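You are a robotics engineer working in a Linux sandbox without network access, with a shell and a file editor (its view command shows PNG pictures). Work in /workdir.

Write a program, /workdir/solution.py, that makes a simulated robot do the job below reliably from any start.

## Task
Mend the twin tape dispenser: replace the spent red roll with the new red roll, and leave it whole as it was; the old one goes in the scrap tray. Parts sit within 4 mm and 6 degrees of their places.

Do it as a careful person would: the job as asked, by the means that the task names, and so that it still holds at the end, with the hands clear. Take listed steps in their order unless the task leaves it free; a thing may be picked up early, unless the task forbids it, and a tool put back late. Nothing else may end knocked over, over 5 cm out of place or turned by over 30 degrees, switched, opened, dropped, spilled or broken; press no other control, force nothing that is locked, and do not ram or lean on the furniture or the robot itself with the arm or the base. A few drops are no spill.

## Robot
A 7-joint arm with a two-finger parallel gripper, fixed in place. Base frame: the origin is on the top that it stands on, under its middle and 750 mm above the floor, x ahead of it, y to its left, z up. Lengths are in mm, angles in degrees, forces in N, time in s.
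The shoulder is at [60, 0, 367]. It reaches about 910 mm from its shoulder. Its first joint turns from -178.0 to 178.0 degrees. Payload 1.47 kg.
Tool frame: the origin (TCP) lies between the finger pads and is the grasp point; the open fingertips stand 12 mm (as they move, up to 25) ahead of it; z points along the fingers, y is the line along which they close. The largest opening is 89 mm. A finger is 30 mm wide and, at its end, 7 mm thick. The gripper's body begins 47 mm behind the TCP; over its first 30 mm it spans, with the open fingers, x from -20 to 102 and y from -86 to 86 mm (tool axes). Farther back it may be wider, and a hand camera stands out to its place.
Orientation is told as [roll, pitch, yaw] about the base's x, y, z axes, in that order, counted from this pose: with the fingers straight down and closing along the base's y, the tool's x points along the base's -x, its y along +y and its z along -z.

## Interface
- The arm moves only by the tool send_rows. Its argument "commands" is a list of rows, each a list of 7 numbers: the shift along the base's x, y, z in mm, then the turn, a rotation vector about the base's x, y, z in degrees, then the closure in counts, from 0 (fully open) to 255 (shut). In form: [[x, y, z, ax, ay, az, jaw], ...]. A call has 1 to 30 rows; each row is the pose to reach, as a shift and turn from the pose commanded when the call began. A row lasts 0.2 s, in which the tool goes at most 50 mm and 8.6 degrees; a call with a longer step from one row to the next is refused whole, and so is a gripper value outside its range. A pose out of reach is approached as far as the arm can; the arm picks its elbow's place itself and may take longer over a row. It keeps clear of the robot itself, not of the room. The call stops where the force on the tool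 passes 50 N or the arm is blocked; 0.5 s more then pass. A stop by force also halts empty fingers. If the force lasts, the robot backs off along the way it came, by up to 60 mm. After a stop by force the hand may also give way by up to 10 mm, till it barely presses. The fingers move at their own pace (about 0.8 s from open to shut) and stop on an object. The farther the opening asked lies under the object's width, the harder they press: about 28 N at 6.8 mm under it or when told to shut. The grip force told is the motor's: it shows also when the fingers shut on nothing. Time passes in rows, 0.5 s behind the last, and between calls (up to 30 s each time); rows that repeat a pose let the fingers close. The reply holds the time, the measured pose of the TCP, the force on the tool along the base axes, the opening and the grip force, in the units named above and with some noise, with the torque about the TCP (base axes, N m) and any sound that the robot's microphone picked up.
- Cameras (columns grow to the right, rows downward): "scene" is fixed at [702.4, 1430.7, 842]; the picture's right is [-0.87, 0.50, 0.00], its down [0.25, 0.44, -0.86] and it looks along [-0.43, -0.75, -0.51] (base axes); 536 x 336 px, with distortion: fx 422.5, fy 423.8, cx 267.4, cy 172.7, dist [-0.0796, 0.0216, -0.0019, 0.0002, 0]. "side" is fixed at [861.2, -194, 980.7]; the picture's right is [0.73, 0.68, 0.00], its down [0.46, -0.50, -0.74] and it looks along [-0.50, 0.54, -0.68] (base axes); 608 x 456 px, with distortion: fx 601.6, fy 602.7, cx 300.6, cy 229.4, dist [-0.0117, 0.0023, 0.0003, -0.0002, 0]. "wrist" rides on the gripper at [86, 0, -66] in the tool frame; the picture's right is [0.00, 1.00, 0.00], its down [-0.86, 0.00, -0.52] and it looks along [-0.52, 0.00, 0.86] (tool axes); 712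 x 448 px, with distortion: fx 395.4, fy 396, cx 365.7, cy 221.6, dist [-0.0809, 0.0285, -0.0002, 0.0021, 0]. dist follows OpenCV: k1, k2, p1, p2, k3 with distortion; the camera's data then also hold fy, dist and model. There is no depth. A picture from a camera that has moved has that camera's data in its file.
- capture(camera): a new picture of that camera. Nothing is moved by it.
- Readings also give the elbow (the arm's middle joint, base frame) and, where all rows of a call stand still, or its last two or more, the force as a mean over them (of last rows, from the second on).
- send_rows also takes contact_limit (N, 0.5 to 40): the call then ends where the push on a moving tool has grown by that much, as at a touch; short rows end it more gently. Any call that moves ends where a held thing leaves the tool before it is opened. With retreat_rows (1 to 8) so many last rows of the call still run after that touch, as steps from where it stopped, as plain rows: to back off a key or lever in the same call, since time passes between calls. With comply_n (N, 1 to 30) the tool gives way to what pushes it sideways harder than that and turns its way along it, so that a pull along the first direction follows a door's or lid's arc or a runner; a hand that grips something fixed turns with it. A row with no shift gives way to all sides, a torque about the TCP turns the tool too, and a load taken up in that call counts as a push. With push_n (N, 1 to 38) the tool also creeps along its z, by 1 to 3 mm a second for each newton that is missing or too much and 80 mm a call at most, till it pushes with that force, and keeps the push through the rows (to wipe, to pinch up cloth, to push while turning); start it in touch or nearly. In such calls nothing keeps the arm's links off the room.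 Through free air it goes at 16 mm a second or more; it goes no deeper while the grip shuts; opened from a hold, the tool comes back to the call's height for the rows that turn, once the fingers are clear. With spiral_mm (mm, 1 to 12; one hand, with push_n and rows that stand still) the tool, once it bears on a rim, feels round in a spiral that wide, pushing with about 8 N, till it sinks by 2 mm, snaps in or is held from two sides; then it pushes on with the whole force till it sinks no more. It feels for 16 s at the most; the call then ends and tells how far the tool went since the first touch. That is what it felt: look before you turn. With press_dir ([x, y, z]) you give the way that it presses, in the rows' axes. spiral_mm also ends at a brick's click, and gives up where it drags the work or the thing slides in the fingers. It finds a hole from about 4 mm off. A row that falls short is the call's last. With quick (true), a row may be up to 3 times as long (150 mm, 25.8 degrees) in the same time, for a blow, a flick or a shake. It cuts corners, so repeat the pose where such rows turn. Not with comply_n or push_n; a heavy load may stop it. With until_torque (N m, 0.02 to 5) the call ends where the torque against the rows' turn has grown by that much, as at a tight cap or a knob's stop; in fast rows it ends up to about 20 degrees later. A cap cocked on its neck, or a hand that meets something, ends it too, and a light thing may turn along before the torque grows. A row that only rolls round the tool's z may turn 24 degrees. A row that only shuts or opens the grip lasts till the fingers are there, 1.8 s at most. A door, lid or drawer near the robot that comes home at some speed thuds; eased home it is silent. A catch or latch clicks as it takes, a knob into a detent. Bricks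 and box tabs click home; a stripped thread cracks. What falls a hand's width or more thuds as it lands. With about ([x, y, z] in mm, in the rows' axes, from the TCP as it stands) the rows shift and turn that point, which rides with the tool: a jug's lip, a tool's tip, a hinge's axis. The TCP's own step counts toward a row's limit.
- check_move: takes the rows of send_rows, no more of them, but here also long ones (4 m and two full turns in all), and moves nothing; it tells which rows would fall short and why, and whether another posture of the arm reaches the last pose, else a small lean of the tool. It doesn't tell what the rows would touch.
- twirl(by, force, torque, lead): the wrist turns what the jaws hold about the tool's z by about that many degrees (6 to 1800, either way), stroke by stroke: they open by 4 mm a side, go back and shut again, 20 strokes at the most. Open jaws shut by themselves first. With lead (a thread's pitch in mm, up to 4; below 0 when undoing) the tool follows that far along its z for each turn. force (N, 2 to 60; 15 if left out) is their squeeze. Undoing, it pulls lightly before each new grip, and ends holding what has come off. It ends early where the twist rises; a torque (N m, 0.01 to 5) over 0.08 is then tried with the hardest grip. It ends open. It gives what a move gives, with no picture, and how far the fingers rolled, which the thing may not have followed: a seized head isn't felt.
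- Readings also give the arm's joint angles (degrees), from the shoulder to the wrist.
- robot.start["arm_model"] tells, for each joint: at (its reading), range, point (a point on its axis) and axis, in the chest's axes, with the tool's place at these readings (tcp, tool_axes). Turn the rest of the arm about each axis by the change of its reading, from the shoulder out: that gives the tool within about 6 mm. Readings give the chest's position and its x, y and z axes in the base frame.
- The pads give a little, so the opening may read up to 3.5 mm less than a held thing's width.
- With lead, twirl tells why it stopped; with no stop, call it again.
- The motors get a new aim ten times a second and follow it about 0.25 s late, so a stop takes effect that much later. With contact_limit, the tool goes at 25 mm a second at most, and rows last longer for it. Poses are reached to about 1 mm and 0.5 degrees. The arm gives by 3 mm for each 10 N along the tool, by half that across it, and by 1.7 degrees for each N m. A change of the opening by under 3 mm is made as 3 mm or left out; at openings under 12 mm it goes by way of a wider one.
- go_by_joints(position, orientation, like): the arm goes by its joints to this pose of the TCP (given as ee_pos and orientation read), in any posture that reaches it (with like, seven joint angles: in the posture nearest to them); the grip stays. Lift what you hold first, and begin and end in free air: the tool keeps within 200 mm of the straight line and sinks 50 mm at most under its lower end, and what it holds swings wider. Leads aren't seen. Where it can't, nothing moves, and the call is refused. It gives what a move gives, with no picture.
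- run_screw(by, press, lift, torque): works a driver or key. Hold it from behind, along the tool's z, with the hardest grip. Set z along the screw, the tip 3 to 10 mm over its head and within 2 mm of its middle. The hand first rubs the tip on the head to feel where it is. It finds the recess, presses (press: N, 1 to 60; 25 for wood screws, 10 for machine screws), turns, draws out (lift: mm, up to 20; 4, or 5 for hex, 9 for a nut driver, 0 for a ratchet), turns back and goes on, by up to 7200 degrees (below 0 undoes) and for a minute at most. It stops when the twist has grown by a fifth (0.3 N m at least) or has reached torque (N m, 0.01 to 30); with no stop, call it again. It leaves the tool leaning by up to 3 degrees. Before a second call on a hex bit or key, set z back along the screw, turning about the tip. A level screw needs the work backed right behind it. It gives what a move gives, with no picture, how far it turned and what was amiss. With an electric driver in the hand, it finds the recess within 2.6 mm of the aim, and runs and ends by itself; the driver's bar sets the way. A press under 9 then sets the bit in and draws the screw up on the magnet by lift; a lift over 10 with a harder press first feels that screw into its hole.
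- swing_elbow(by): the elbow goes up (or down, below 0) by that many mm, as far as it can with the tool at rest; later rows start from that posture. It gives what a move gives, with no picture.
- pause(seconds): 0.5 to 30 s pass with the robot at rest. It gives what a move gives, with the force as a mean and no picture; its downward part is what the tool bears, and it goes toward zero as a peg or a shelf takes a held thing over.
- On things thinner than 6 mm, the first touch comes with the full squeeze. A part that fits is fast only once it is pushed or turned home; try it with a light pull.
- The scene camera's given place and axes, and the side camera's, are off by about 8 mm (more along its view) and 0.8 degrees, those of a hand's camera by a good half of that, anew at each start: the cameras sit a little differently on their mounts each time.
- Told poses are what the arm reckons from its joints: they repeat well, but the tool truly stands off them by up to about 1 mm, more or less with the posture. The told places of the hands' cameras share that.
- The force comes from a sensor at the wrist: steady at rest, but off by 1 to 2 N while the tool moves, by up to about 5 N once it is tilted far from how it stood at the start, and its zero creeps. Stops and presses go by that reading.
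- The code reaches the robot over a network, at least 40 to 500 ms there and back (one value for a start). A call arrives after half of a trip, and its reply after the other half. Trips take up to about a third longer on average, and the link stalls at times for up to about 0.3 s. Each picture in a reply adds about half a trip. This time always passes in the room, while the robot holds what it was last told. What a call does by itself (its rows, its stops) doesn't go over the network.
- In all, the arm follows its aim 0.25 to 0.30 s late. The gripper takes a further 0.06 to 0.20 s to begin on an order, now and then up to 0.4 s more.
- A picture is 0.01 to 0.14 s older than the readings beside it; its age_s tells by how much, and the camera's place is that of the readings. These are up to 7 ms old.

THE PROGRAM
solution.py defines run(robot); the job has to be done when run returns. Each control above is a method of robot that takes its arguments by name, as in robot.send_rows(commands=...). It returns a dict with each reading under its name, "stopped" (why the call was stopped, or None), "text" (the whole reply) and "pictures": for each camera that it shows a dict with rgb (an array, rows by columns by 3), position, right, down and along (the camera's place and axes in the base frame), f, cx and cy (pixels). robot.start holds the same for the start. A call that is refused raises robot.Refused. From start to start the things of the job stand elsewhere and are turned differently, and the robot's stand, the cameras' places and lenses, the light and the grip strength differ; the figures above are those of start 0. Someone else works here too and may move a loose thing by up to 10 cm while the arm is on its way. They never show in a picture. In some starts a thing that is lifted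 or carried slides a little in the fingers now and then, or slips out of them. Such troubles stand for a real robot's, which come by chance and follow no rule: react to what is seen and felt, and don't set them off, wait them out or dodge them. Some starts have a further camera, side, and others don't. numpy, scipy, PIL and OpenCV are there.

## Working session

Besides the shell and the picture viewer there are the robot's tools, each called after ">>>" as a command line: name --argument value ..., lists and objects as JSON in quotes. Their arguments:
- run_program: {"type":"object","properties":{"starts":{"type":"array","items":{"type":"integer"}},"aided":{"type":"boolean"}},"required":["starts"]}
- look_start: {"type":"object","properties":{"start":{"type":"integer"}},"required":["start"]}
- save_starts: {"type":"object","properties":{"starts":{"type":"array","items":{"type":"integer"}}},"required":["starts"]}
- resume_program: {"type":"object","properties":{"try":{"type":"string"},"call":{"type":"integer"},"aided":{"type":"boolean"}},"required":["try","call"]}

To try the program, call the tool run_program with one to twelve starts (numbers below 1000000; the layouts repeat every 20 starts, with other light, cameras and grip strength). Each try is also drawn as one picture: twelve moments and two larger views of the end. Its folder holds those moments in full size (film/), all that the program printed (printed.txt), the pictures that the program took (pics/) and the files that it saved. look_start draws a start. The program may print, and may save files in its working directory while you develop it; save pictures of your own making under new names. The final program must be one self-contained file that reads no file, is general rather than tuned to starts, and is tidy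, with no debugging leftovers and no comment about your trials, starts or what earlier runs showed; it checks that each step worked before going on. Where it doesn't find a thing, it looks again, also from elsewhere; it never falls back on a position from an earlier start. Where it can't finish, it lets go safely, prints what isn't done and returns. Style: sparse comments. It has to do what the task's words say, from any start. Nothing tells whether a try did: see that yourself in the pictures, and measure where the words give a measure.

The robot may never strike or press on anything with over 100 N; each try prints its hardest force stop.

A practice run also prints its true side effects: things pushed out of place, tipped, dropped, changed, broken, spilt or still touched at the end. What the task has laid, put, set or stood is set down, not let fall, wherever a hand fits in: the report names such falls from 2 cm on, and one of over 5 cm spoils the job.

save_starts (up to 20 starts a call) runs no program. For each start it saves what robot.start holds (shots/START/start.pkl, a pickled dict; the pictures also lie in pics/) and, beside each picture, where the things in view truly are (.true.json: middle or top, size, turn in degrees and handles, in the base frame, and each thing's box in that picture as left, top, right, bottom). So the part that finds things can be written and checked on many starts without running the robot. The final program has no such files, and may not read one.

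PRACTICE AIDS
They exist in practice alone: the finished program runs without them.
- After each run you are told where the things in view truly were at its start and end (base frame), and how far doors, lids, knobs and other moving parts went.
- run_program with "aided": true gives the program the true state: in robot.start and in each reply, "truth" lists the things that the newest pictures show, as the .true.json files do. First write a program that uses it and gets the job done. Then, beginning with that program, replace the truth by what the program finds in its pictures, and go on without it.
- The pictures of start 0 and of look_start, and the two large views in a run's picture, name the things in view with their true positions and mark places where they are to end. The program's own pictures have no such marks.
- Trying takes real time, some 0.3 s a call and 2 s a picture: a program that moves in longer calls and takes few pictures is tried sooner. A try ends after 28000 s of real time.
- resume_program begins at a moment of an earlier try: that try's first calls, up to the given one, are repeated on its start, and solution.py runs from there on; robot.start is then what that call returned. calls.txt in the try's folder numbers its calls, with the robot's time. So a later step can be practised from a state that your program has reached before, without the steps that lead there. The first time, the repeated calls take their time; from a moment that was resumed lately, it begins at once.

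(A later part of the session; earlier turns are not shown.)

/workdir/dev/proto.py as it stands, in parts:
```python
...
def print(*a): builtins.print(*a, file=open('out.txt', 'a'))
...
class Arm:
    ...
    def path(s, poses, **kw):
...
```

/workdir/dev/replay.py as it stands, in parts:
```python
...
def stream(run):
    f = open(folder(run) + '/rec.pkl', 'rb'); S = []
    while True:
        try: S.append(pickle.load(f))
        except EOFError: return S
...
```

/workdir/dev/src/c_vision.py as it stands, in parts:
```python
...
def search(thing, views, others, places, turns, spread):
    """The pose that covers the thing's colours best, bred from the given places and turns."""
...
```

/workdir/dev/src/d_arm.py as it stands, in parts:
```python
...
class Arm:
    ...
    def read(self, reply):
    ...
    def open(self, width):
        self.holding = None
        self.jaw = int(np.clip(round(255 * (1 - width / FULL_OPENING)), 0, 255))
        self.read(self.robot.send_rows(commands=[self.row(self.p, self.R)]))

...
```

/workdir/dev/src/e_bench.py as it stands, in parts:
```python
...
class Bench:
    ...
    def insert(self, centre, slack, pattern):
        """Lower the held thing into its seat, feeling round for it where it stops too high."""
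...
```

```bash
cd /workdir && for s in 141 145 149 151 142 144 150 152 154; do echo == $s; grep -A40 "^REFIT_HOOD" runs/037_start$s/out.txt | grep -v "heard" | awk '!/ feel /||n++<4' | cut -c1-170 | grep -v "choose\|STEP_BACK\|cpu"; done
```

```text
== 141
REFIT_HOOD 247 414.8
   249 418.4 check_dispenser True rise 90 err [-0.4  0.5  0. ] tilt 0 [0.99]
   253 423.5 spot True hood at [275.5  63.4  62.3] rise 90 err [-0.6  0.3  0. ] tilt 0 [0.42, 0.63, 0.78, 0.56]
   260 437.9 take [-0.1  0.  17.7] hood at [275.5  62.   62.3] rise 90 err [-0.6 -1.1  0. ] tilt 0 w 10.0 [0.98]
   263 442.0 check_hold [-0.1  0.  17.5] hood at [ -0.7  20.8 170.9] rise 90 err [-1.1 -0.7 -0.4] tilt 0 [0.36, 0.36, 0.36]
   263 442.0 check_dispenser True rise 90 err [-0.6  0.6  0. ] tilt 0 [0.99]
   265 450.9 feel True short [ 0.2  0.3 10.9] f [0.1 0.1 0.8]
   268 454.6 feel True short [-0.3  0.4 14.3] f [ 0.  -0.3  0.1]
   271 458.6 feel True short [ 0.1  0.6 13.7] f [ 0.1 -0.3  0.5]
   274 463.0 feel True short [ 0.1 -0.3 10.9] f [ 0.2 -0.7  0.7]
!! TROUBLE 302 499.1 the hood does not go in ['refit_hood', 'click_in', 'insert']
   311 519.0 check_dispenser True rise 90 err [-0.5  0.6  0. ] tilt 0 [0.99]
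   315 523.9 spot True hood at [275.9  62.3  62.3] rise 90 err [-1.4 -0.3  0. ] tilt 0 [0.99, 0.78, 0.8, 0.69]
   322 534.4 take [ 0.4  0.  18.7] hood at [276.2  61.7  62.3] rise 90 err [-1.1 -0.9  0. ] tilt 0 w 10.0 [0.98]
   325 538.3 check_hold [ 0.4 -0.  24.2] hood at [ -0.3  20.  164.2] rise 90 err [-0.7 -0.3 -0.1] tilt 0 [0.44, 0.44, 0.44]
   325 538.3 check_dispenser True rise 90 err [-0.4  0.8 -0. ] tilt 0 [0.99]
   335 560.7 press True hood at [ -0.4  20.3 104.1] rise 89
== 145
REFIT_HOOD 254 360.4
   256 363.6 check_dispenser True .] rise 90 err [0.3 0.9 0. ] tilt 0 [0.99]
   260 368.1 spot True hood at [275.5  62.   62.3] rise 90 err [0.6 1.  0. ] tilt 0 [0.99, 0.82, 0.8, 0.85]
   267 377.3 take [-0.6 -0.  17.7] hood at [275.4  61.5  62.3] rise 90 err [ 0.5  0.5 -0. ] tilt 0 w 10.0 [0.98]
   270 380.8 check_hold [-0.6  0.  18.5] hood at [ -0.7  20.3 169.7] rise 90 err [ 0.4  0.2 -0.6] tilt 0 [0.36, 0.36, 0.36]
   270 380.8 check_dispenser True .] rise 90 err [0.1 0.9 0. ] tilt 0 [1.0]
   273 390.1 feel True short [0.7 0.4 6.7] f [-0.4  0.4 -0.6]
   276 393.2 feel True short [-0.1  0.6  7.2] f [-0.5  0.2  0.6]
   279 396.5 feel True short [-0.2  0.5  7.2] f [-0.4 -0.1  0.3]
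   282 400.0 feel True short [ 0.3 -0.3  3.8] f [-0.4 -1.1  0.3]
   289 410.0 press True hood at [  0.8  20.8 103.7] rise 90
== 149
REFIT_HOOD 245 422.0
   247 426.0 check_dispenser True .] rise 90 err [0.7 0.6 0. ] tilt 0 [1.0]
   251 430.9 spot True hood at [275.8  62.1  62.3] rise 90 err [0.6 0.4 0. ] tilt 0 [0.14, 0.81, 0.72, 0.67]
   258 444.4 take [ 0.7 -0.  18.4] hood at [275.8  61.7  62.3] rise 90 err [ 0.6  0.  -0. ] tilt 0 w 10.0 [1.0]
   261 448.5 check_hold [ 0.7  0.  18. ] hood at [ -0.1  21.  170.8] rise 90 err [-0.2 -0.3  0.5] tilt 0 [0.36, 0.36, 0.36]
   261 448.5 check_dispenser True .] rise 90 err [0.6 0.4 0. ] tilt 0 [1.0]
   263 456.1 feel True short [ 0.4  0.7 25.6] f [-0.2  0.  -0.4]
   266 461.8 feel True short [-0.2 -0.4  8. ] f [-0.1 -0.1  0.4]
   269 465.7 feel True short [0.1 0.3 8.2] f [-0.3 -0.7  0.8]
   272 469.9 feel True short [ 0.6 -0.1  5.5] f [-0.1 -1.2  0.2]
   281 485.6 press True hood at [  0.2  20.4 104.5] rise 90
== 151
REFIT_HOOD 254 391.7
   256 395.2 check_dispenser True rise 90 err [-0.3  0.7 -0. ] tilt 0 [0.99]
   260 399.8 spot True hood at [276.6  57.8  62.3] rise 90 err [-0.8  0.1  0. ] tilt 0 [0.78, 0.1, 0.67, 0.71]
   267 411.9 take [ 0.1 -0.  18.4] hood at [276.9  57.6  62.3] rise 90 err [-0.5 -0.  -0. ] tilt 0 w 9.9 [1.0]
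   270 416.0 check_hold [ 0.1  0.  18. ] hood at [  0.1  20.5 170.6] rise 90 err [-0.5  0.2  0.3] tilt 0 [0.36, 0.36, 0.36]
   270 416.0 check_dispenser True rise 90 err [-0.   0.9  0. ] tilt 0 [1.0]
   273 425.6 feel True short [-0.7  0.4  8.4] f [ 0.1 -0.2  0. ]
   276 429.2 feel True short [-0.1  0.1  8.4] f [-0.5  0.1  0.5]
   279 432.9 feel True short [-0.5  0.4  7.3] f [ 0.1  0.7 -0.9]
   282 436.6 feel True short [ 0.2 -0.2  5. ] f [-0.3 -0.2  0.4]
   291 451.0 press True hood at [  0.4  20.2 104.7] rise 90
== 142
REFIT_HOOD 376 593.4
   378 597.8 check_dispenser True rise 90 err [-0.3  0.8  0. ] tilt 0 [1.0]
   382 602.1 spot True hood at [275.9  62.1  62.3] rise 90 err [-0.4 -0.2  0. ] tilt 0 [1.0, 0.81, 0.79, 0.8]
   389 611.9 take [ 0.2 -0.  18. ] hood at [276.1  61.9  62.3] rise 90 err [-0.2 -0.4 -0. ] tilt 0 w 9.9 [1.0]
   392 615.9 check_hold [ 0.2 -0.  17.8] hood at [ -0.4  20.7 170.4] rise 90 err [-0.6 -0.5  0.1] tilt 0 [0.28, 0.28, 0.24]
   392 615.9 check_dispenser True rise 90 err [-0.4  0.8 -0. ] tilt 0 [1.0]
   395 626.0 feel True short [0.6 0.2 4.6] f [ 0.  -0.1  0.1]
   402 636.6 press True hood at [  0.5  20.2 104.7] rise 90
== 144
REFIT_HOOD 257 431.6
   259 435.5 check_dispenser True rise 90 err [-0.1  0.4  0. ] tilt 0 [0.98]
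   263 440.8 spot True hood at [275.7  60.6  62.3] rise 90 err [-0.4 -1.   0. ] tilt 0 [0.98, 0.8, 0.78, 0.77]
   270 451.2 take [ 0.3 -0.  17.9] hood at [276.   61.   62.3] rise 90 err [-0.1 -0.6 -0. ] tilt 0 w 9.9 [0.95]
   273 455.3 check_hold [ 0.3  0.  17.9] hood at [ -0.3  19.9 170.2] rise 90 err [ 0.5 -0.6 -0.1] tilt 0 [0.36, 0.36, 0.36]
   273 455.3 check_dispenser True rise 90 err [-0.4  0.1 -0. ] tilt 0 [1.0]
   276 465.7 feel True short [-0.8  0.8  4.1] f [-0.3 -0.2  1. ]
   284 478.5 press True hood at [  0.3  21.1 104. ] rise 90
== 150
REFIT_HOOD 316 512.9
   318 517.8 check_dispenser True rise 90 err [ 0.2 -0.2  0. ] tilt 0 [0.99]
   322 522.6 spot True hood at [277.   56.5  62.3] rise 90 err [ 0.1 -0.8  0. ] tilt 0 [0.29, 0.48, 0.88, 0.77]
   329 534.5 take [ 0.6  0.  18.3] hood at [276.9  56.7  62.3] rise 90 err [ 0.1 -0.6 -0. ] tilt 0 w 10.1 [1.0]
   332 538.4 check_hold [ 0.6 -0.  18.5] hood at [ -0.3  20.4 170.3] rise 90 err [-0.3 -0.8  0. ] tilt 0 [0.36, 0.16, 0.16]
   332 538.4 check_dispenser True rise 90 err [ 0.1 -0.4  0. ] tilt 0 [1.0]
   335 548.7 feel True short [-0.2  0.2  3.8] f [0.4 0.2 0.1]
   343 561.1 press True hood at [  0.3  20.7 104. ] rise 90
== 152
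REFIT_HOOD 249 416.5
   251 421.6 check_dispenser True rise 90 err [ 1.   0.2 -0. ] tilt 0 [1.0]
   255 426.6 spot True hood at [274.5  64.7  62.3] rise 90 err [ 0.3  0.6 -0. ] tilt 0 [1.0, 0.8, 0.79, 0.8]
   262 437.2 take [-0.5 -0.  18. ] hood at [274.3  64.2  62.3] rise 90 err [ 0.1  0.1 -0. ] tilt 0 w 9.9 [0.98]
   265 443.0 check_hold [-0.6 -0.  18.4] hood at [  0.   21.4 169.9] rise 90 err [-0.8  0.5 -0.4] tilt 0 [0.2, 0.32, 0.16]
   265 443.0 check_dispenser True rise 90 err [ 0.8  0.1 -0. ] tilt 0 [1.0]
   268 453.4 feel True short [ 0.4 -0.2  4.2] f [-0.2  0.   0.5]
   275 464.6 press True hood at [ -0.4  20.4 104.1] rise 90
== 154
REFIT_HOOD 252 419.2
   254 422.7 check_dispenser True .] rise 90 err [0.5 0.5 0. ] tilt 0 [0.99]
   258 427.8 spot True hood at [274.6  62.   62.3] rise 90 err [-0.   0.3  0. ] tilt 0 [0.99, 0.79, 0.79, 0.68]
   265 438.2 take [-0.3 -0.  17.9] hood at [274.5  61.4  62.3] rise 90 err [-0.2 -0.3  0. ] tilt 0 w 9.9 [1.0]
   268 442.7 check_hold [-0.3 -0.  17.8] hood at [ -0.6  20.4 170.9] rise 90 err [-0.3 -0.1  0.6] tilt 0 [0.36, 0.36, 0.36]
   268 442.7 check_dispenser True rise 90 err [ 0.5  0.5 -0. ] tilt 0 [1.0]
   271 453.2 feel True short [0.4 0.5 4.6] f [-0.6  0.7  0.2]
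   278 464.6 press True hood at [  0.3  21.  104.5] rise 90
```

```bash
cd /workdir && python3 dev/show.py 037_start141 2 1.0 263 325 2>&1 | tail -3; python3 dev/replay.py 037_start141 260 270 | cut -c1-200
```

```text
stop: end 326
260 send_rows 1 rows -> [  0.   0.   0.   0.   0.   0. 255.] {} | 437.9 [89.0, 635.3, 79.6] [-0.2, 0.1, 0.1] 10.0  
261 send_rows 2 rows -> [  0.   0.  40.   0.   0.   0. 255.] {} | 439.4 [89.2, 635.0, 120.1] [0.0, 0.4, -0.3] 10.0  
262 go_by_joints {'position': [129.0, 360.0, 188.0], 'orientation': [0.0, 0.0, 180.0], 'like': [79.0, -6.0, 0.0, 149.0, -0.0, 37.0, 80.0]} | 442.0 [128.8, 359.0, 188.4] [0.0, 0.2, -0.9] 10.0  
263 capture {'camera': 'wrist'} | None None None None  
264 send_rows 1 rows -> [ -0.    0.5   0.    0.    0.    0.  255. ] {} | 443.9 [128.8, 359.5, 188.2] [0.1, 0.1, -0.7] 10.0  
265 send_rows 30 rows -> [ -0.   -0.  -59.5   0.    0.    0.  255. ] {'contact_limit': 3.5} | 450.9 [129.0, 359.8, 129.7] [0.1, 0.1, 0.8] 10.0 stopped in row 30: the force on the tool changed by as mu
266 send_rows 1 rows -> [  0.   0.   5.   0.   0.   0. 255.] {} | 452.0 [128.8, 359.3, 134.7] [-0.1, 0.3, -0.8] 10.0  
267 send_rows 1 rows -> [ -1.4   0.2   0.    0.    0.    0.  255. ] {} | 453.1 [127.2, 360.2, 134.3] [0.3, 0.3, -0.6] 10.0  
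268 send_rows 8 rows -> [  0.2  -0.7 -15.5   0.    0.    0.  255. ] {'contact_limit': 3.5} | 454.6 [127.1, 359.9, 133.1] [0.0, -0.3, 0.1] 10.0 stopped in row 3: the force on the tool changed by as muc
269 send_rows 1 rows -> [  0.   0.   5.   0.   0.   0. 255.] {} | 455.6 [127.3, 359.8, 138.3] [0.2, 0.6, -0.6] 10.0  
270 send_rows 1 rows -> [  2.9  -0.4   0.    0.    0.    0.  255. ] {} | 456.7 [130.3, 359.9, 137.7] [0.0, 0.2, -0.7] 10.0  
```

View /tmp/m.png

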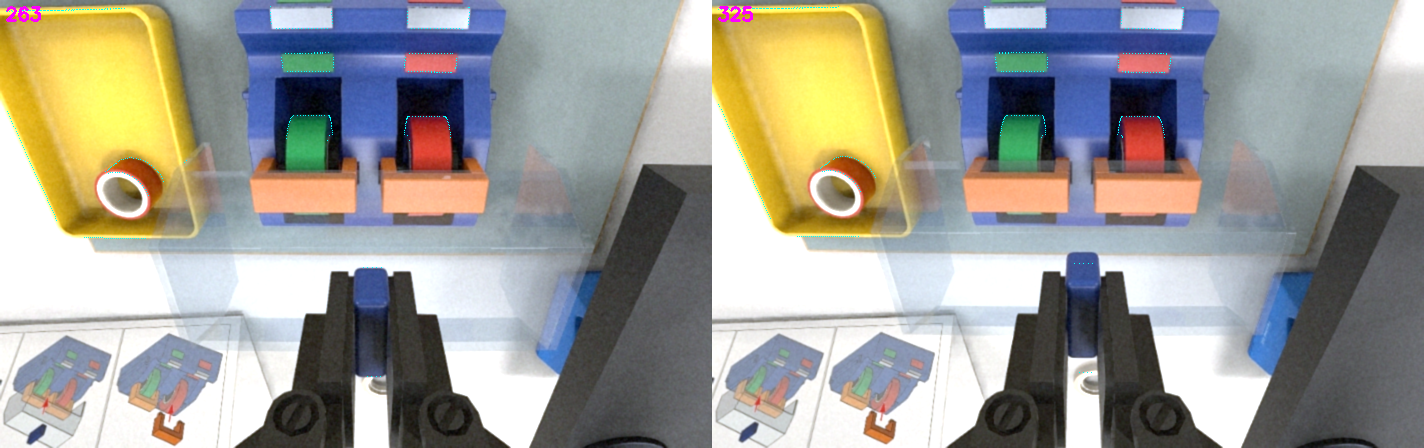

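```bash
cd /workdir && cat > dev/hd1.py <<'EOF'
import sys,re; sys.path.insert(0,'/workdir/dev')
from replay import *
np.set_printoptions(precision=1, suppress=True, linewidth=200)
for run in sorted(glob.glob('/workdir/runs/03[67]*')):
    run=run.split('/')[-1]; txt=open('/workdir/runs/%s/out.txt'%run).read()
    if 'REFIT_HOOD' not in txt: continue
    part=txt.split('REFIT_HOOD')[1]; ns=[int(x) for x in re.findall(r'(\d+) [\d.]+ feel True',part)]
    S=stream(run); cap=int(re.search(r'(\d+) [\d.]+ check_hold',part).group(1))
    g=[i for i in range(cap,0,-1) if S[i][0]=='go_by_joints'][0]
    T={t['name']:t for t in S[cap][2]['truth'] if 'centre' in t}
    print(run,'cmd',np.array(S[g][1]['orientation']),'disp yaw',T['twin tape dispenser']['yaw'],'hood yaw',T['dust hood']['yaw'],'read',S[g][2]['orientation'],[ (S[n][2]['orientation'],S[n][2]['torque'][2]) for n in ns[:4]])
EOF
python3 dev/hd1.py | cut -c1-260
```

```text
036_start123 cmd [ 0.   0.  90.5] disp yaw 1.0 hood yaw 1.0 read [-0.2, 0.2, 90.5] [([-0.1, 0.1, 90.7], 0.0)]
036_start128 cmd [ 0.   0.  90.2] disp yaw 0.0 hood yaw 0.0 read [0.0, -0.1, 90.2] [([-0.1, -0.2, 90.4], 0.01), ([0.0, -0.2, 90.4], 0.01), ([0.0, -0.1, 90.3], 0.0), ([0.3, 0.0, 90.2], 0.01)]
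036_start133 cmd [  0.   0. 180.] disp yaw 90.0 hood yaw 90.0 read [-0.1, 0.1, 179.7] [([-0.1, 0.1, 179.9], 0.0)]
036_start135 cmd [   0.     0.  -179.7] disp yaw 90.0 hood yaw 90.0 read [0.2, 0.0, -179.7] [([0.1, 0.0, -179.6], 0.01), ([0.1, -0.2, -179.7], 0.03), ([0.1, -0.1, -179.7], 0.02)]
037_start141 cmd [  0.    0.  179.7] disp yaw 90.0 hood yaw 90.0 read [0.1, 0.0, 179.7] [([0.1, 0.0, 179.8], -0.01), ([0.0, 0.0, 179.8], -0.01), ([0.1, 0.1, 179.8], -0.05), ([0.2, 0.1, 179.8], -0.02)]
037_start142 cmd [  0.   0. 180.] disp yaw 90.0 hood yaw 90.0 read [-0.1, 0.0, -180.0] [([0.0, 0.0, -179.9], -0.02)]
037_start144 cmd [  0.   0. 180.] disp yaw 90.0 hood yaw 90.0 read [0.1, 0.0, 179.9] [([0.1, 0.1, 180.0], 0.01)]
037_start145 cmd [   0.     0.  -179.8] disp yaw 90.0 hood yaw 90.0 read [0.2, 0.1, 179.9] [([0.2, -0.1, -179.9], 0.0), ([0.1, -0.1, -179.9], 0.03), ([0.1, 0.3, -179.9], 0.0), ([0.0, -0.1, -179.9], 0.01)]
037_start149 cmd [  0.    0.  179.9] disp yaw 90.0 hood yaw 90.0 read [-0.2, -0.1, 180.0] [([-0.2, 0.0, -179.9], 0.0), ([-0.2, -0.1, -179.9], 0.01), ([-0.2, 0.0, -180.0], -0.01), ([0.3, -0.1, -179.9], 0.0)]
037_start150 cmd [   0.    0. -179.] disp yaw 91.0 hood yaw 91.0 read [-0.2, 0.0, -179.3] [([-0.1, 0.0, -179.2], 0.0)]
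037_start151 cmd [   0.    0. -179.] disp yaw 91.0 hood yaw 91.0 read [-0.1, -0.2, -179.0] [([0.0, -0.3, -178.9], 0.0), ([0.0, -0.3, -178.9], 0.01), ([0.2, 0.0, -178.9], -0.02), ([0.2, 0.0, -178.8], 0.01)]
037_start152 cmd [  0.    0.  179.3] disp yaw 89.0 hood yaw 89.0 read [0.1, 0.2, 179.2] [([0.1, 0.1, 179.3], 0.01)]
037_start154 cmd [   0.     0.  -179.8] disp yaw 90.0 hood yaw 90.0 read [0.2, -0.2, -179.8] [([0.2, -0.1, -179.7], 0.01)]
```

```bash
cd /workdir && grep -A30 "^FREE_SPOOL" runs/037_start142/out.txt | cut -c1-180 | sed -n 8,32p; python3 dev/replay.py 037_start142 105 118 | cut -c1-250; python3 dev/show.py 037_start142 2 1.0 92 96 105 2>&1 | tail -3
```

```text
   92 141.3 spot True spent roll at [160.  -12.8  32.4] rise 0 err [-0.2  0.1  0.4] tilt 90 [0.82, 0.85, 0.97, 0.93]
   93 141.3 choose az -90 lean -38 then None
   99 151.1 take [-5.2 -0.  19.4] spent roll at [160.4  -9.9  32.8] rise 0 err [0.2 3.  0.8] tilt 90 w 36.8 [0.7]
   105 160.4 check_hold [-2.5 -0.  17.1] spent roll at [162.1  47.8  76.6] rise 89 err [-0.3 -0.3  1.6] tilt 180 [0.68, 0.58, 0.39]
       107 167.0 ['heard: pop'] [3.9, -1.0, -0.6]
   107 167.0 feel True short [-0.2  0.5 12.6] f [ 3.9 -1.  -0.6]
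   108 167.9 press True spent roll at [162.4  47.9  38.6] rise 89
   109 170.4 feel True short [ 0.3 -0.8  6.6] f [ 4.  -0.8  0.3]
!! TROUBLE 109 170.4 the spent roll does not come off the spool ['free_spool']
   115 184.8 feel True short [ 0.4  0.3 25.1] f [ 2.7 -0.5  0.9]
   121 191.1 spot True spent roll at [160.1 -10.7  32.4] rise 0 err [-0.1 -0.8  0.4] tilt 90 [0.58, 0.39, 0.98, 0.85]
   122 191.1 choose az -89 lean -38 then None
   128 201.0 take [-6. -0. 19.] spent roll at [160.6  -8.5  32.8] rise 0 err [0.4 1.3 0.8] tilt 90 w 36.8 [0.68]
   134 210.1 check_hold [-4.2 -0.  17.2] spent roll at [162.   47.7  75.8] rise 89 err [ 0.5 -0.4  1.8] tilt 180 [0.69, 0.69, 0.37]
   136 217.7 feel True short [-0.1  0.3  1.9] f [ 3.9 -1.   0.2]
FIT_SPOOL 138 220.9
   143 226.9 spot True new roll at [-189.2   19.2   16.2] rise -75 err [-0.5 -0.2  0.2] tilt 15 [0.69, 0.37, 0.95, 0.95]
   144 226.9 choose az -1 lean 0 then [-90. -15.]
   150 239.7 take [10.3  0.  16.5] new roll at [-188.3   20.1   16.1] rise -75 err [0.4 0.7 0.1] tilt 15 w 53.6 [0.94]
   155 247.8 check_hold [11.  -0.1 16. ] new roll at [-34.2  23.3 108.7] rise -90 err [-0.5 -0.5  0.7] tilt 1 [0.95, 0.94, 1.0]
   157 254.0 feel True short [-0.  -0.2 12.3] f [-0.3  0.1 -0.1]
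   163 260.5 spot True new roll at [-35.2  23.4  73.6] rise 90 err [-0.6 -0.5 -0.4] tilt 0 [0.94, 1.0, 1.0, 1.0]
   167 266.0 spot True spool at [163.6  45.3  38. ] rise 90 err [ 0.2 -1.8  0. ] tilt 171 [1.0, 1.0, 0.98, 0.88]
   168 266.0 choose az -1 lean 0 then [90.  0.]
105 capture {'camera': 'wrist'} | None None None None  
106 send_rows 1 rows -> [ -0.1   0.1   0.    0.    0.    0.  255. ] {} | 161.9 [212.2, 516.7, 89.4] [4.2, -0.9, -0.4] 36.8  
107 send_rows 26 rows -> [  0.   -0.2 -50.8   0.    0.    0.  255. ] {'contact_limit': 3.5} | 167.0 [212.0, 517.0, 51.2] [3.9, -1.0, -0.6] 36.8 stopped in row 22: the force on the tool changed by as much  ['heard: pop']
108 send_rows 1 rows -> [  0.   0.   0.   0.   0.   0. 255.] {} | 167.9 [212.1, 517.0, 51.2] [3.8, -1.0, -0.5] 36.8  
109 send_rows 11 rows -> [  0.   0. -16.   0.   0.   0. 255.] {'contact_limit': 3.5} | 170.4 [212.4, 516.2, 41.8] [4.0, -0.8, 0.3] 36.8 stopped in row 9: the force on the tool changed by as much a 
110 send_rows 4 rows -> [  0.   0.  30.   0.   0.   0. 255.] {} | 172.0 [212.1, 515.4, 71.8] [3.8, -1.0, -0.7] 36.8  
111 send_rows 1 rows -> [  0.   0.  20.   0.   0.   0. 255.] {} | 173.1 [211.6, 515.3, 90.6] [3.8, -1.2, -0.6] 36.8  
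112 go_by_joints {'position': [242.0, 518.0, 92.0], 'orientation': [-46.0, 2.0, -102.0], 'like': [54.0, 49.0, 1.0, 91.0, 45.0, 68.0, -52.0]} | 175.8 [241.8, 518.4, 92.0] [3.4, -0.8, -0.2] 36.8  
113 go_by_joints {'position': [272.0, 520.0, 92.0], 'orientation': [0.0, -38.0, -180.0], 'like': [56.0, 53.0, 0.0, 80.0, 32.0, 73.0, 39.0]} | 178.5 [271.3, 519.5, 91.4] [2.7, -0.7, -0.5] 36.8  
114 send_rows 3 rows -> [  0.    0.  -12.1   0.    0.    0.  255. ] {'contact_limit': 5} | 179.9 [271.5, 519.8, 79.9] [2.8, -0.6, 0.1] 36.8  
115 send_rows 30 rows -> [  0.    0.4 -58.2   0.    0.    0.  255. ] {'contact_limit': 3.5} | 184.8 [271.9, 520.5, 44.8] [2.7, -0.5, 0.9] 36.8 stopped in row 21: the force on the tool changed by as much  
116 send_rows 1 rows -> [  0.   0.   0.   0.   0.   0. 121.] {} | 186.1 [271.9, 520.4, 44.7] [2.5, -0.4, 0.1] 46.7  
117 send_rows 4 rows -> [ 17.2   0.   34.1   0.    0.    0.  121. ] {} | 187.7 [288.6, 520.1, 79.6] [2.4, -0.4, 0.0] 46.7  
118 go_by_joints {'position': [274.0, 556.0, 150.0], 'orientation': [0.0, 0.0, -180.0], 'like': [69.0, 36.0, 0.0, 97.0, -0.0, 47.0, 69.0]} | 189.4 [275.2, 555.2, 150.3] [0.3, -0.1, -0.1] 46.7  
stop: end 106
```

View /tmp/m.png

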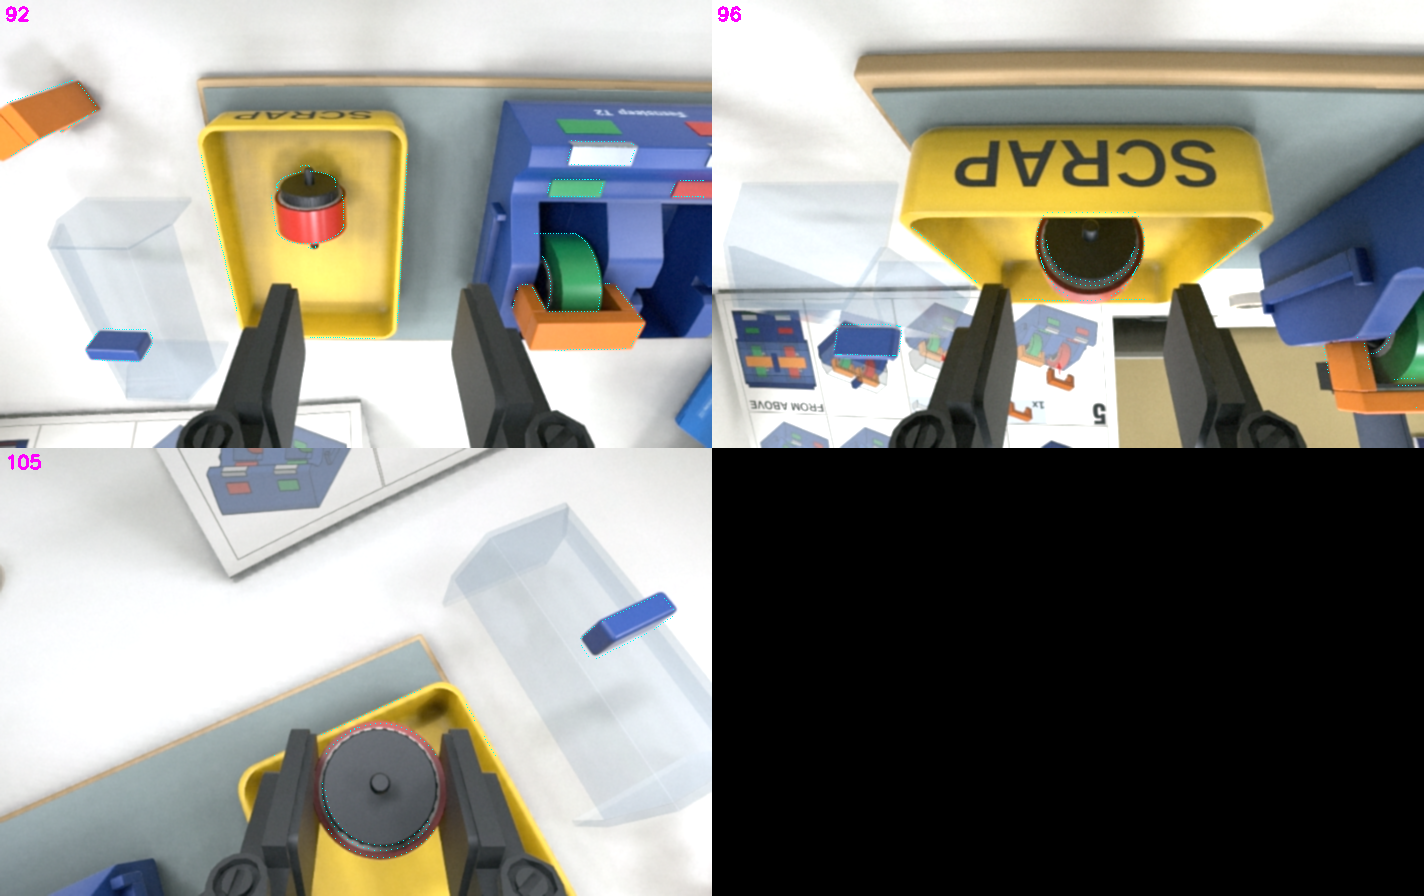

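```bash
cd /workdir && grep -l "slipped" runs/0*/out.txt; for r in 037_start150 036_start123 036_start133; do echo == $r; n=$(grep -m1 "slipped" runs/$r/out.txt | awk '{print $3}'); python3 dev/replay.py $r $((n-6)) $((n+3)) | cut -c1-220; done; cat runs/037_start150/printed.txt; grep -h "SLID" <(python3 dev/sum.py 036) | cut -c1-200
```

```text
runs/032_start123/out.txt
runs/036_start133/out.txt
runs/037_start150/out.txt
== 037_start150
76 send_rows 5 rows -> [  0.   0. -20.   0.   0.   0. 137.] {'contact_limit': 5} | 119.2 [181.1, 377.8, 106.2] [0.1, 0.0, 0.1] 41.3  
77 capture {'camera': 'wrist'} | None None None None  
78 send_rows 1 rows -> [ -0.2   0.3   0.    0.    0.    0.  137. ] {} | 120.6 [181.1, 377.7, 106.3] [-0.2, 0.1, 0.1] 41.3  
79 send_rows 13 rows -> [  0.2  -0.  -37.9   0.    0.    0.  137. ] {'contact_limit': 3.5} | 124.0 [181.0, 377.7, 68.2] [-0.2, 0.2, 0.0] 41.3  
80 send_rows 1 rows -> [  0.   0.   0.   0.   0.   0. 255.] {} | 125.4 [180.4, 377.9, 68.6] [-2.6, 1.0, 0.2] 36.7  
81 send_rows 4 rows -> [  0.   0.  25.   0.   0.   0. 255.] {} | 127.0 [181.8, 377.5, 93.0] [0.0, 0.4, -0.4] 36.7  
82 send_rows 2 rows -> [  0.   0.  48.   0.   0.   0. 255.] {} | 128.3 [180.7, 377.2, 141.6] [0.1, 0.3, -0.1] 30.0  
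83 pause {'seconds': 2} | 131.0 [181.0, 377.4, 141.2] [-0.2, 0.2, 0.0] 0.0  
84 send_rows 4 rows -> [  0.  -0.  40.   0.   0.   0. 255.] {} | 131.6 [181.0, 377.4, 142.2] [-0.2, 0.4, -0.3] 0.0 stopped in row 1: the held thing left the tool; the commande 
85 send_rows 4 rows -> [  0.   0.  40.   0.   0.   0. 255.] {} | 133.2 [181.1, 376.6, 182.7] [0.2, 0.3, -0.1] 0.0  
== 036_start123
0 start {} | 0.0 [160.1, -493.7, 337.8] [0.0, 0.0, 0.0] 88.9  
1 send_rows 1 rows -> [0. 0. 0. 0. 0. 0. 0.] {} | 1.0 [160.1, -493.7, 337.8] [-0.1, 0.1, 0.0] 88.9  
2 capture {'camera': 'scene'} | None None None None  
3 capture {'camera': 'wrist'} | None None None None  
== 036_start133
198 send_rows 1 rows -> [  0.   0.   0.   0.   0.   0. 160.] {} | 294.8 [296.5, 539.9, 156.1] [0.1, 0.2, 0.2] 32.9  
199 go_by_joints {'position': [262.0, 526.0, 121.0], 'orientation': [0.0, 0.0, -90.0], 'like': [69.0, 34.0, 0.0, 106.0, -0.0, 40.0, -21.0]} | 295.9 [262.1, 526.0, 121.8] [0.0, 0.6, 0.2] 32.9  
200 capture {'camera': 'wrist'} | None None None None  
201 send_rows 1 rows -> [  0.3  -0.2  -0.    0.    0.    0.  160. ] {} | 297.1 [261.7, 525.6, 120.9] [0.4, 0.2, 0.5] 32.9  
202 send_rows 13 rows -> [  0.2   0.2 -37.8   0.    0.    0.  160. ] {'contact_limit': 3.5} | 300.4 [262.1, 526.1, 83.6] [0.0, 0.1, 0.5] 32.9  
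203 send_rows 1 rows -> [  0.   0.   0.   0.   0.   0. 255.] {} | 301.8 [262.1, 526.1, 83.5] [0.5, 0.4, 0.7] 18.7  
204 send_rows 3 rows -> [  0.   0.  30.   0.   0.   0. 255.] {} | 303.2 [262.2, 525.8, 114.0] [0.2, 0.3, 0.1] 0.0 stopped in row 3: the held thing left the tool; the commande 
205 pause {'seconds': 2} | 305.8 [262.3, 525.9, 113.8] [0.2, 0.2, 0.1] 0.0  
206 send_rows 4 rows -> [ -0.   0.  40.   0.   0.   0. 255.] {} | 307.3 [261.7, 525.5, 154.1] [0.2, 0.5, 0.4] 0.0  
207 go_by_joints {'position': [227.0, 540.0, 150.0], 'orientation': [0.0, 0.0, -90.0], 'like': [73.0, 31.0, 0.0, 105.0, -0.0, 44.0, -17.0]} | 308.4 [227.6, 540.6, 150.3] [0.7, -0.1, -0.5] 0.0  
free_spool: the part slipped out of the fingers
free_spool: stopped in row 1: the held thing left the tool; the commanded pose is now the measured one
free_spool: there is something in the way in the tray
fit_spool: the spool does not click into the new roll
The new red roll is in, clip and hood are back on, and the spent roll is in the tray.
  park_hood  41 58.9 check_hold [-0.2 -0. 23. ] hood at [275.1 61.6 92. ] rise 90 err [-0.6 0. -0.3] tilt 0 [0.52, 0.52, 0.52] SLID [0. 0. 5.]
```

```bash
cd /workdir && n=$(grep -m1 "slipped" runs/032_start123/out.txt | awk '{print $3}'); python3 dev/replay.py 032_start123 $((n-4)) $((n+2)) | cut -c1-220; python3 dev/show.py 037_start150 2 1.0 89 96 102 2>&1 | tail -3;  grep -A30 "^FREE_SPOOL" runs/037_start150/out.txt | cut -c1-180 | sed -n 8,28p
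```

```text
76 send_rows 13 rows -> [ -0.2   0.4 -38.3   0.    0.    0.  126. ] {'contact_limit': 3.5} | 129.6 [379.4, -229.3, 75.6] [0.1, -0.3, 0.5] 45.2 stopped in row 13: the force on the tool changed by as much  
77 send_rows 1 rows -> [  0.    0.    0.7   0.    0.    0.  126. ] {} | 130.8 [379.1, -229.5, 76.6] [-0.2, -0.3, 0.0] 45.2  
78 send_rows 1 rows -> [  0.   0.   0.   0.   0.   0. 255.] {} | 132.3 [379.2, -229.5, 76.6] [-0.2, -0.2, 0.1] 36.9  
79 send_rows 4 rows -> [  0.   0.  25.   0.   0.   0. 255.] {} | 134.0 [378.9, -229.6, 101.7] [-0.3, -0.2, 0.0] 36.9  
80 send_rows 2 rows -> [  0.    0.   48.6   0.    0.    0.  255. ] {} | 135.5 [378.8, -229.1, 150.5] [-0.1, -0.3, 0.3] 0.0 stopped in row 2: the held thing left the tool; the commande 
81 pause {'seconds': 2} | 138.4 [378.9, -229.2, 150.5] [-0.2, -0.3, 0.2] 0.0  
82 go_by_joints {'position': [414.0, -244.0, 150.0], 'orientation': [0.0, 0.0, 90.0], 'like': [-35.0, 11.0, 0.0, 137.0, -0.0, 32.0, 55.0]} | 141.4 [414.3, -244.4, 149.5] [-0.2, 0.0, 0.2] 0.0  
stop: end 103
no capture at 96
   89 137.7 spot True spent roll at [-29.9  17.5  61.2] rise 13 err [-0.2  1.1 -1.8] tilt 100 [0.99, 0.83, 0.11, 0.77]
   90 137.7 choose az -166 lean 30 then [ 0.  16.5]
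   95 148.4 feel True short [-0.1  0.4  1.3] f [-1.5  1.9  0.9]
   97 151.3 take [-10.8   0.   20.8] spent roll at [-29.6  16.7  61.2] rise 13 err [ 0.1  0.3 -1.8] tilt 100 w 37.1 [0.67]
   102 160.8 check_hold [-10.8   0.   20.8] spent roll at [163.  -17.9  67.1] rise 0 err [ 0.3 -3.9  8.1] tilt 71 [0.11, 0.13, 0.07]
   104 166.1 feel True short [-0.  -0.5 22.5] f [ 0.1  1.2 -0.1]
!! TROUBLE 104 166.1 there is something in the way in the tray ['free_spool', 'bring_to_stand', 'stand_in_tray']
   109 177.5 feel True short [-0.8  0.1 37. ] f [-2.9  1.1  1. ]
   115 184.7 spot True spent roll at [-32.9  18.5  54.5] rise 3 err [-0.2 -1.   0.5] tilt 90 [0.13, 0.07, 0.3, 0.78]
   117 187.0 check_dispenser True rise 90 err [-0.2 -0.2  0. ] tilt 0 [0.98]
   118 187.0 choose az 0 lean 0 then [180   0]
   122 193.5 check_dispenser True rise 90 err [ 0.  -0.1  0. ] tilt 0 [0.83]
   125 199.8 take [ 0.1 -0.  14.7] spent roll at [-31.  20.  54.] rise 0 err [1.7 0.3 0. ] tilt 90 w 36.7 [0.83]
   130 208.7 check_hold [-0.6  0.  15.4] spent roll at [163.4 -18.7  66.7] rise -1 err [ 0.7 -0.8 -0.3] tilt 89 [0.98, 0.83, 0.86]
   132 215.0 feel True short [-0.2  0.1 11.6] f [-0.3 -0.1  0.6]
   139 225.3 spot True spent roll at [164.  -17.6  32.3] rise 0 err [ 0.2 -1.7  0.3] tilt 90 [0.83, 0.86, 0.94, 0.94]
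   140 225.3 choose az -91 lean -38 then None
   146 235.2 take [-6.3 -0.  19.6] spent roll at [164.  -16.4  32.3] rise 0 err [ 0.3 -0.4  0.3] tilt 90 w 36.7 [0.77]
   152 244.4 check_hold [-6.1 -0.  19.7] spent roll at [164.5  43.4  73.1] rise 89 err [ 0.7 -0.7  0.1] tilt 179 [0.94, 0.77, 0.81]
       154 250.9 ['heard: pop'] [-0.9, -2.1, -0.5]
   154 250.9 feel True short [ 0.3  0.1 11. ] f [-0.9 -2.1 -0.5]
```

View /tmp/m.png

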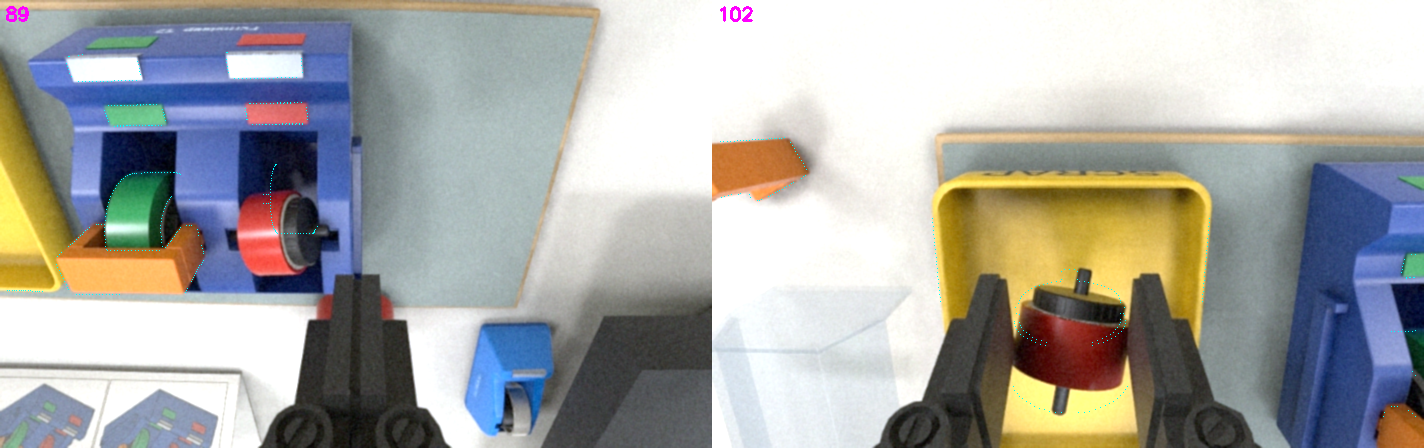

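```bash
cd /workdir && cat > dev/pf.py <<'EOF'
import sys,re; sys.path.insert(0,'/workdir/dev')
from replay import *
for run in sorted(glob.glob('/workdir/runs/%s*'%sys.argv[1])):
    run=run.split('/')[-1]; S=stream(run); out=[]; cur=[]
    for n,k,d in S:
        if n=='send_rows' and not isinstance(d,str) and abs(k['commands'][-1][2]-1.7)<1e-6 or n=='send_rows' and abs(k['commands'][-1][2]-14)<1e-6:
            cur.append('%.0f%s'%(-d['ft_force'][2],'P' if 'pop' in d['text'] else ''))
        elif cur: out.append(' '.join(cur)); cur=[]
    print(run,' | '.join(out))
EOF
python3 dev/pf.py 03[4-7]
```

```text
034_start106 5 7 1P | 2 0P
034_start123 5 -3P | -0P
034_start128 5 8 -0P | 3 -0P
034_start133 5 9 0P | 5 -1PTraceback (most recent call last):
  File "/workdir/dev/pf.py", line 4, in <module>
    run=run.split('/')[-1]; S=stream(run); out=[]; cur=[]
                              ~~~~~~^^^^^
  File "/workdir/dev/replay.py", line 11, in stream
    f = open(folder(run) + '/rec.pkl', 'rb'); S = []
FileNotFoundError: [Errno 2] No such file or directory: '/workdir/runs/035_start123/rec.pkl'
```

```bash
cd /workdir && python3 dev/pf.py 03[67]
```

```text
036_start123 4 8 -0P | 3 -0P
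036_start128 3 8 1P | 0P
036_start133 4 8 1P | 2 -1P
036_start135 6 10 1P | 0P
037_start141 6 9 0P | 2 -0P
037_start142 6 9 1P | 4 1P
037_start144 2 7 1P | 3 0P
037_start145 5 8 1P | 3 0P
037_start147 2 7 -0P | 2 -0P
037_start149 6 9 0P | 0P
037_start150 4 8 9 1P | 0P
037_start151 2 7 10 1P | 3 0P
037_start152 3 7 1P | 5 0P
037_start154 2 8 1P | 3 0P
```

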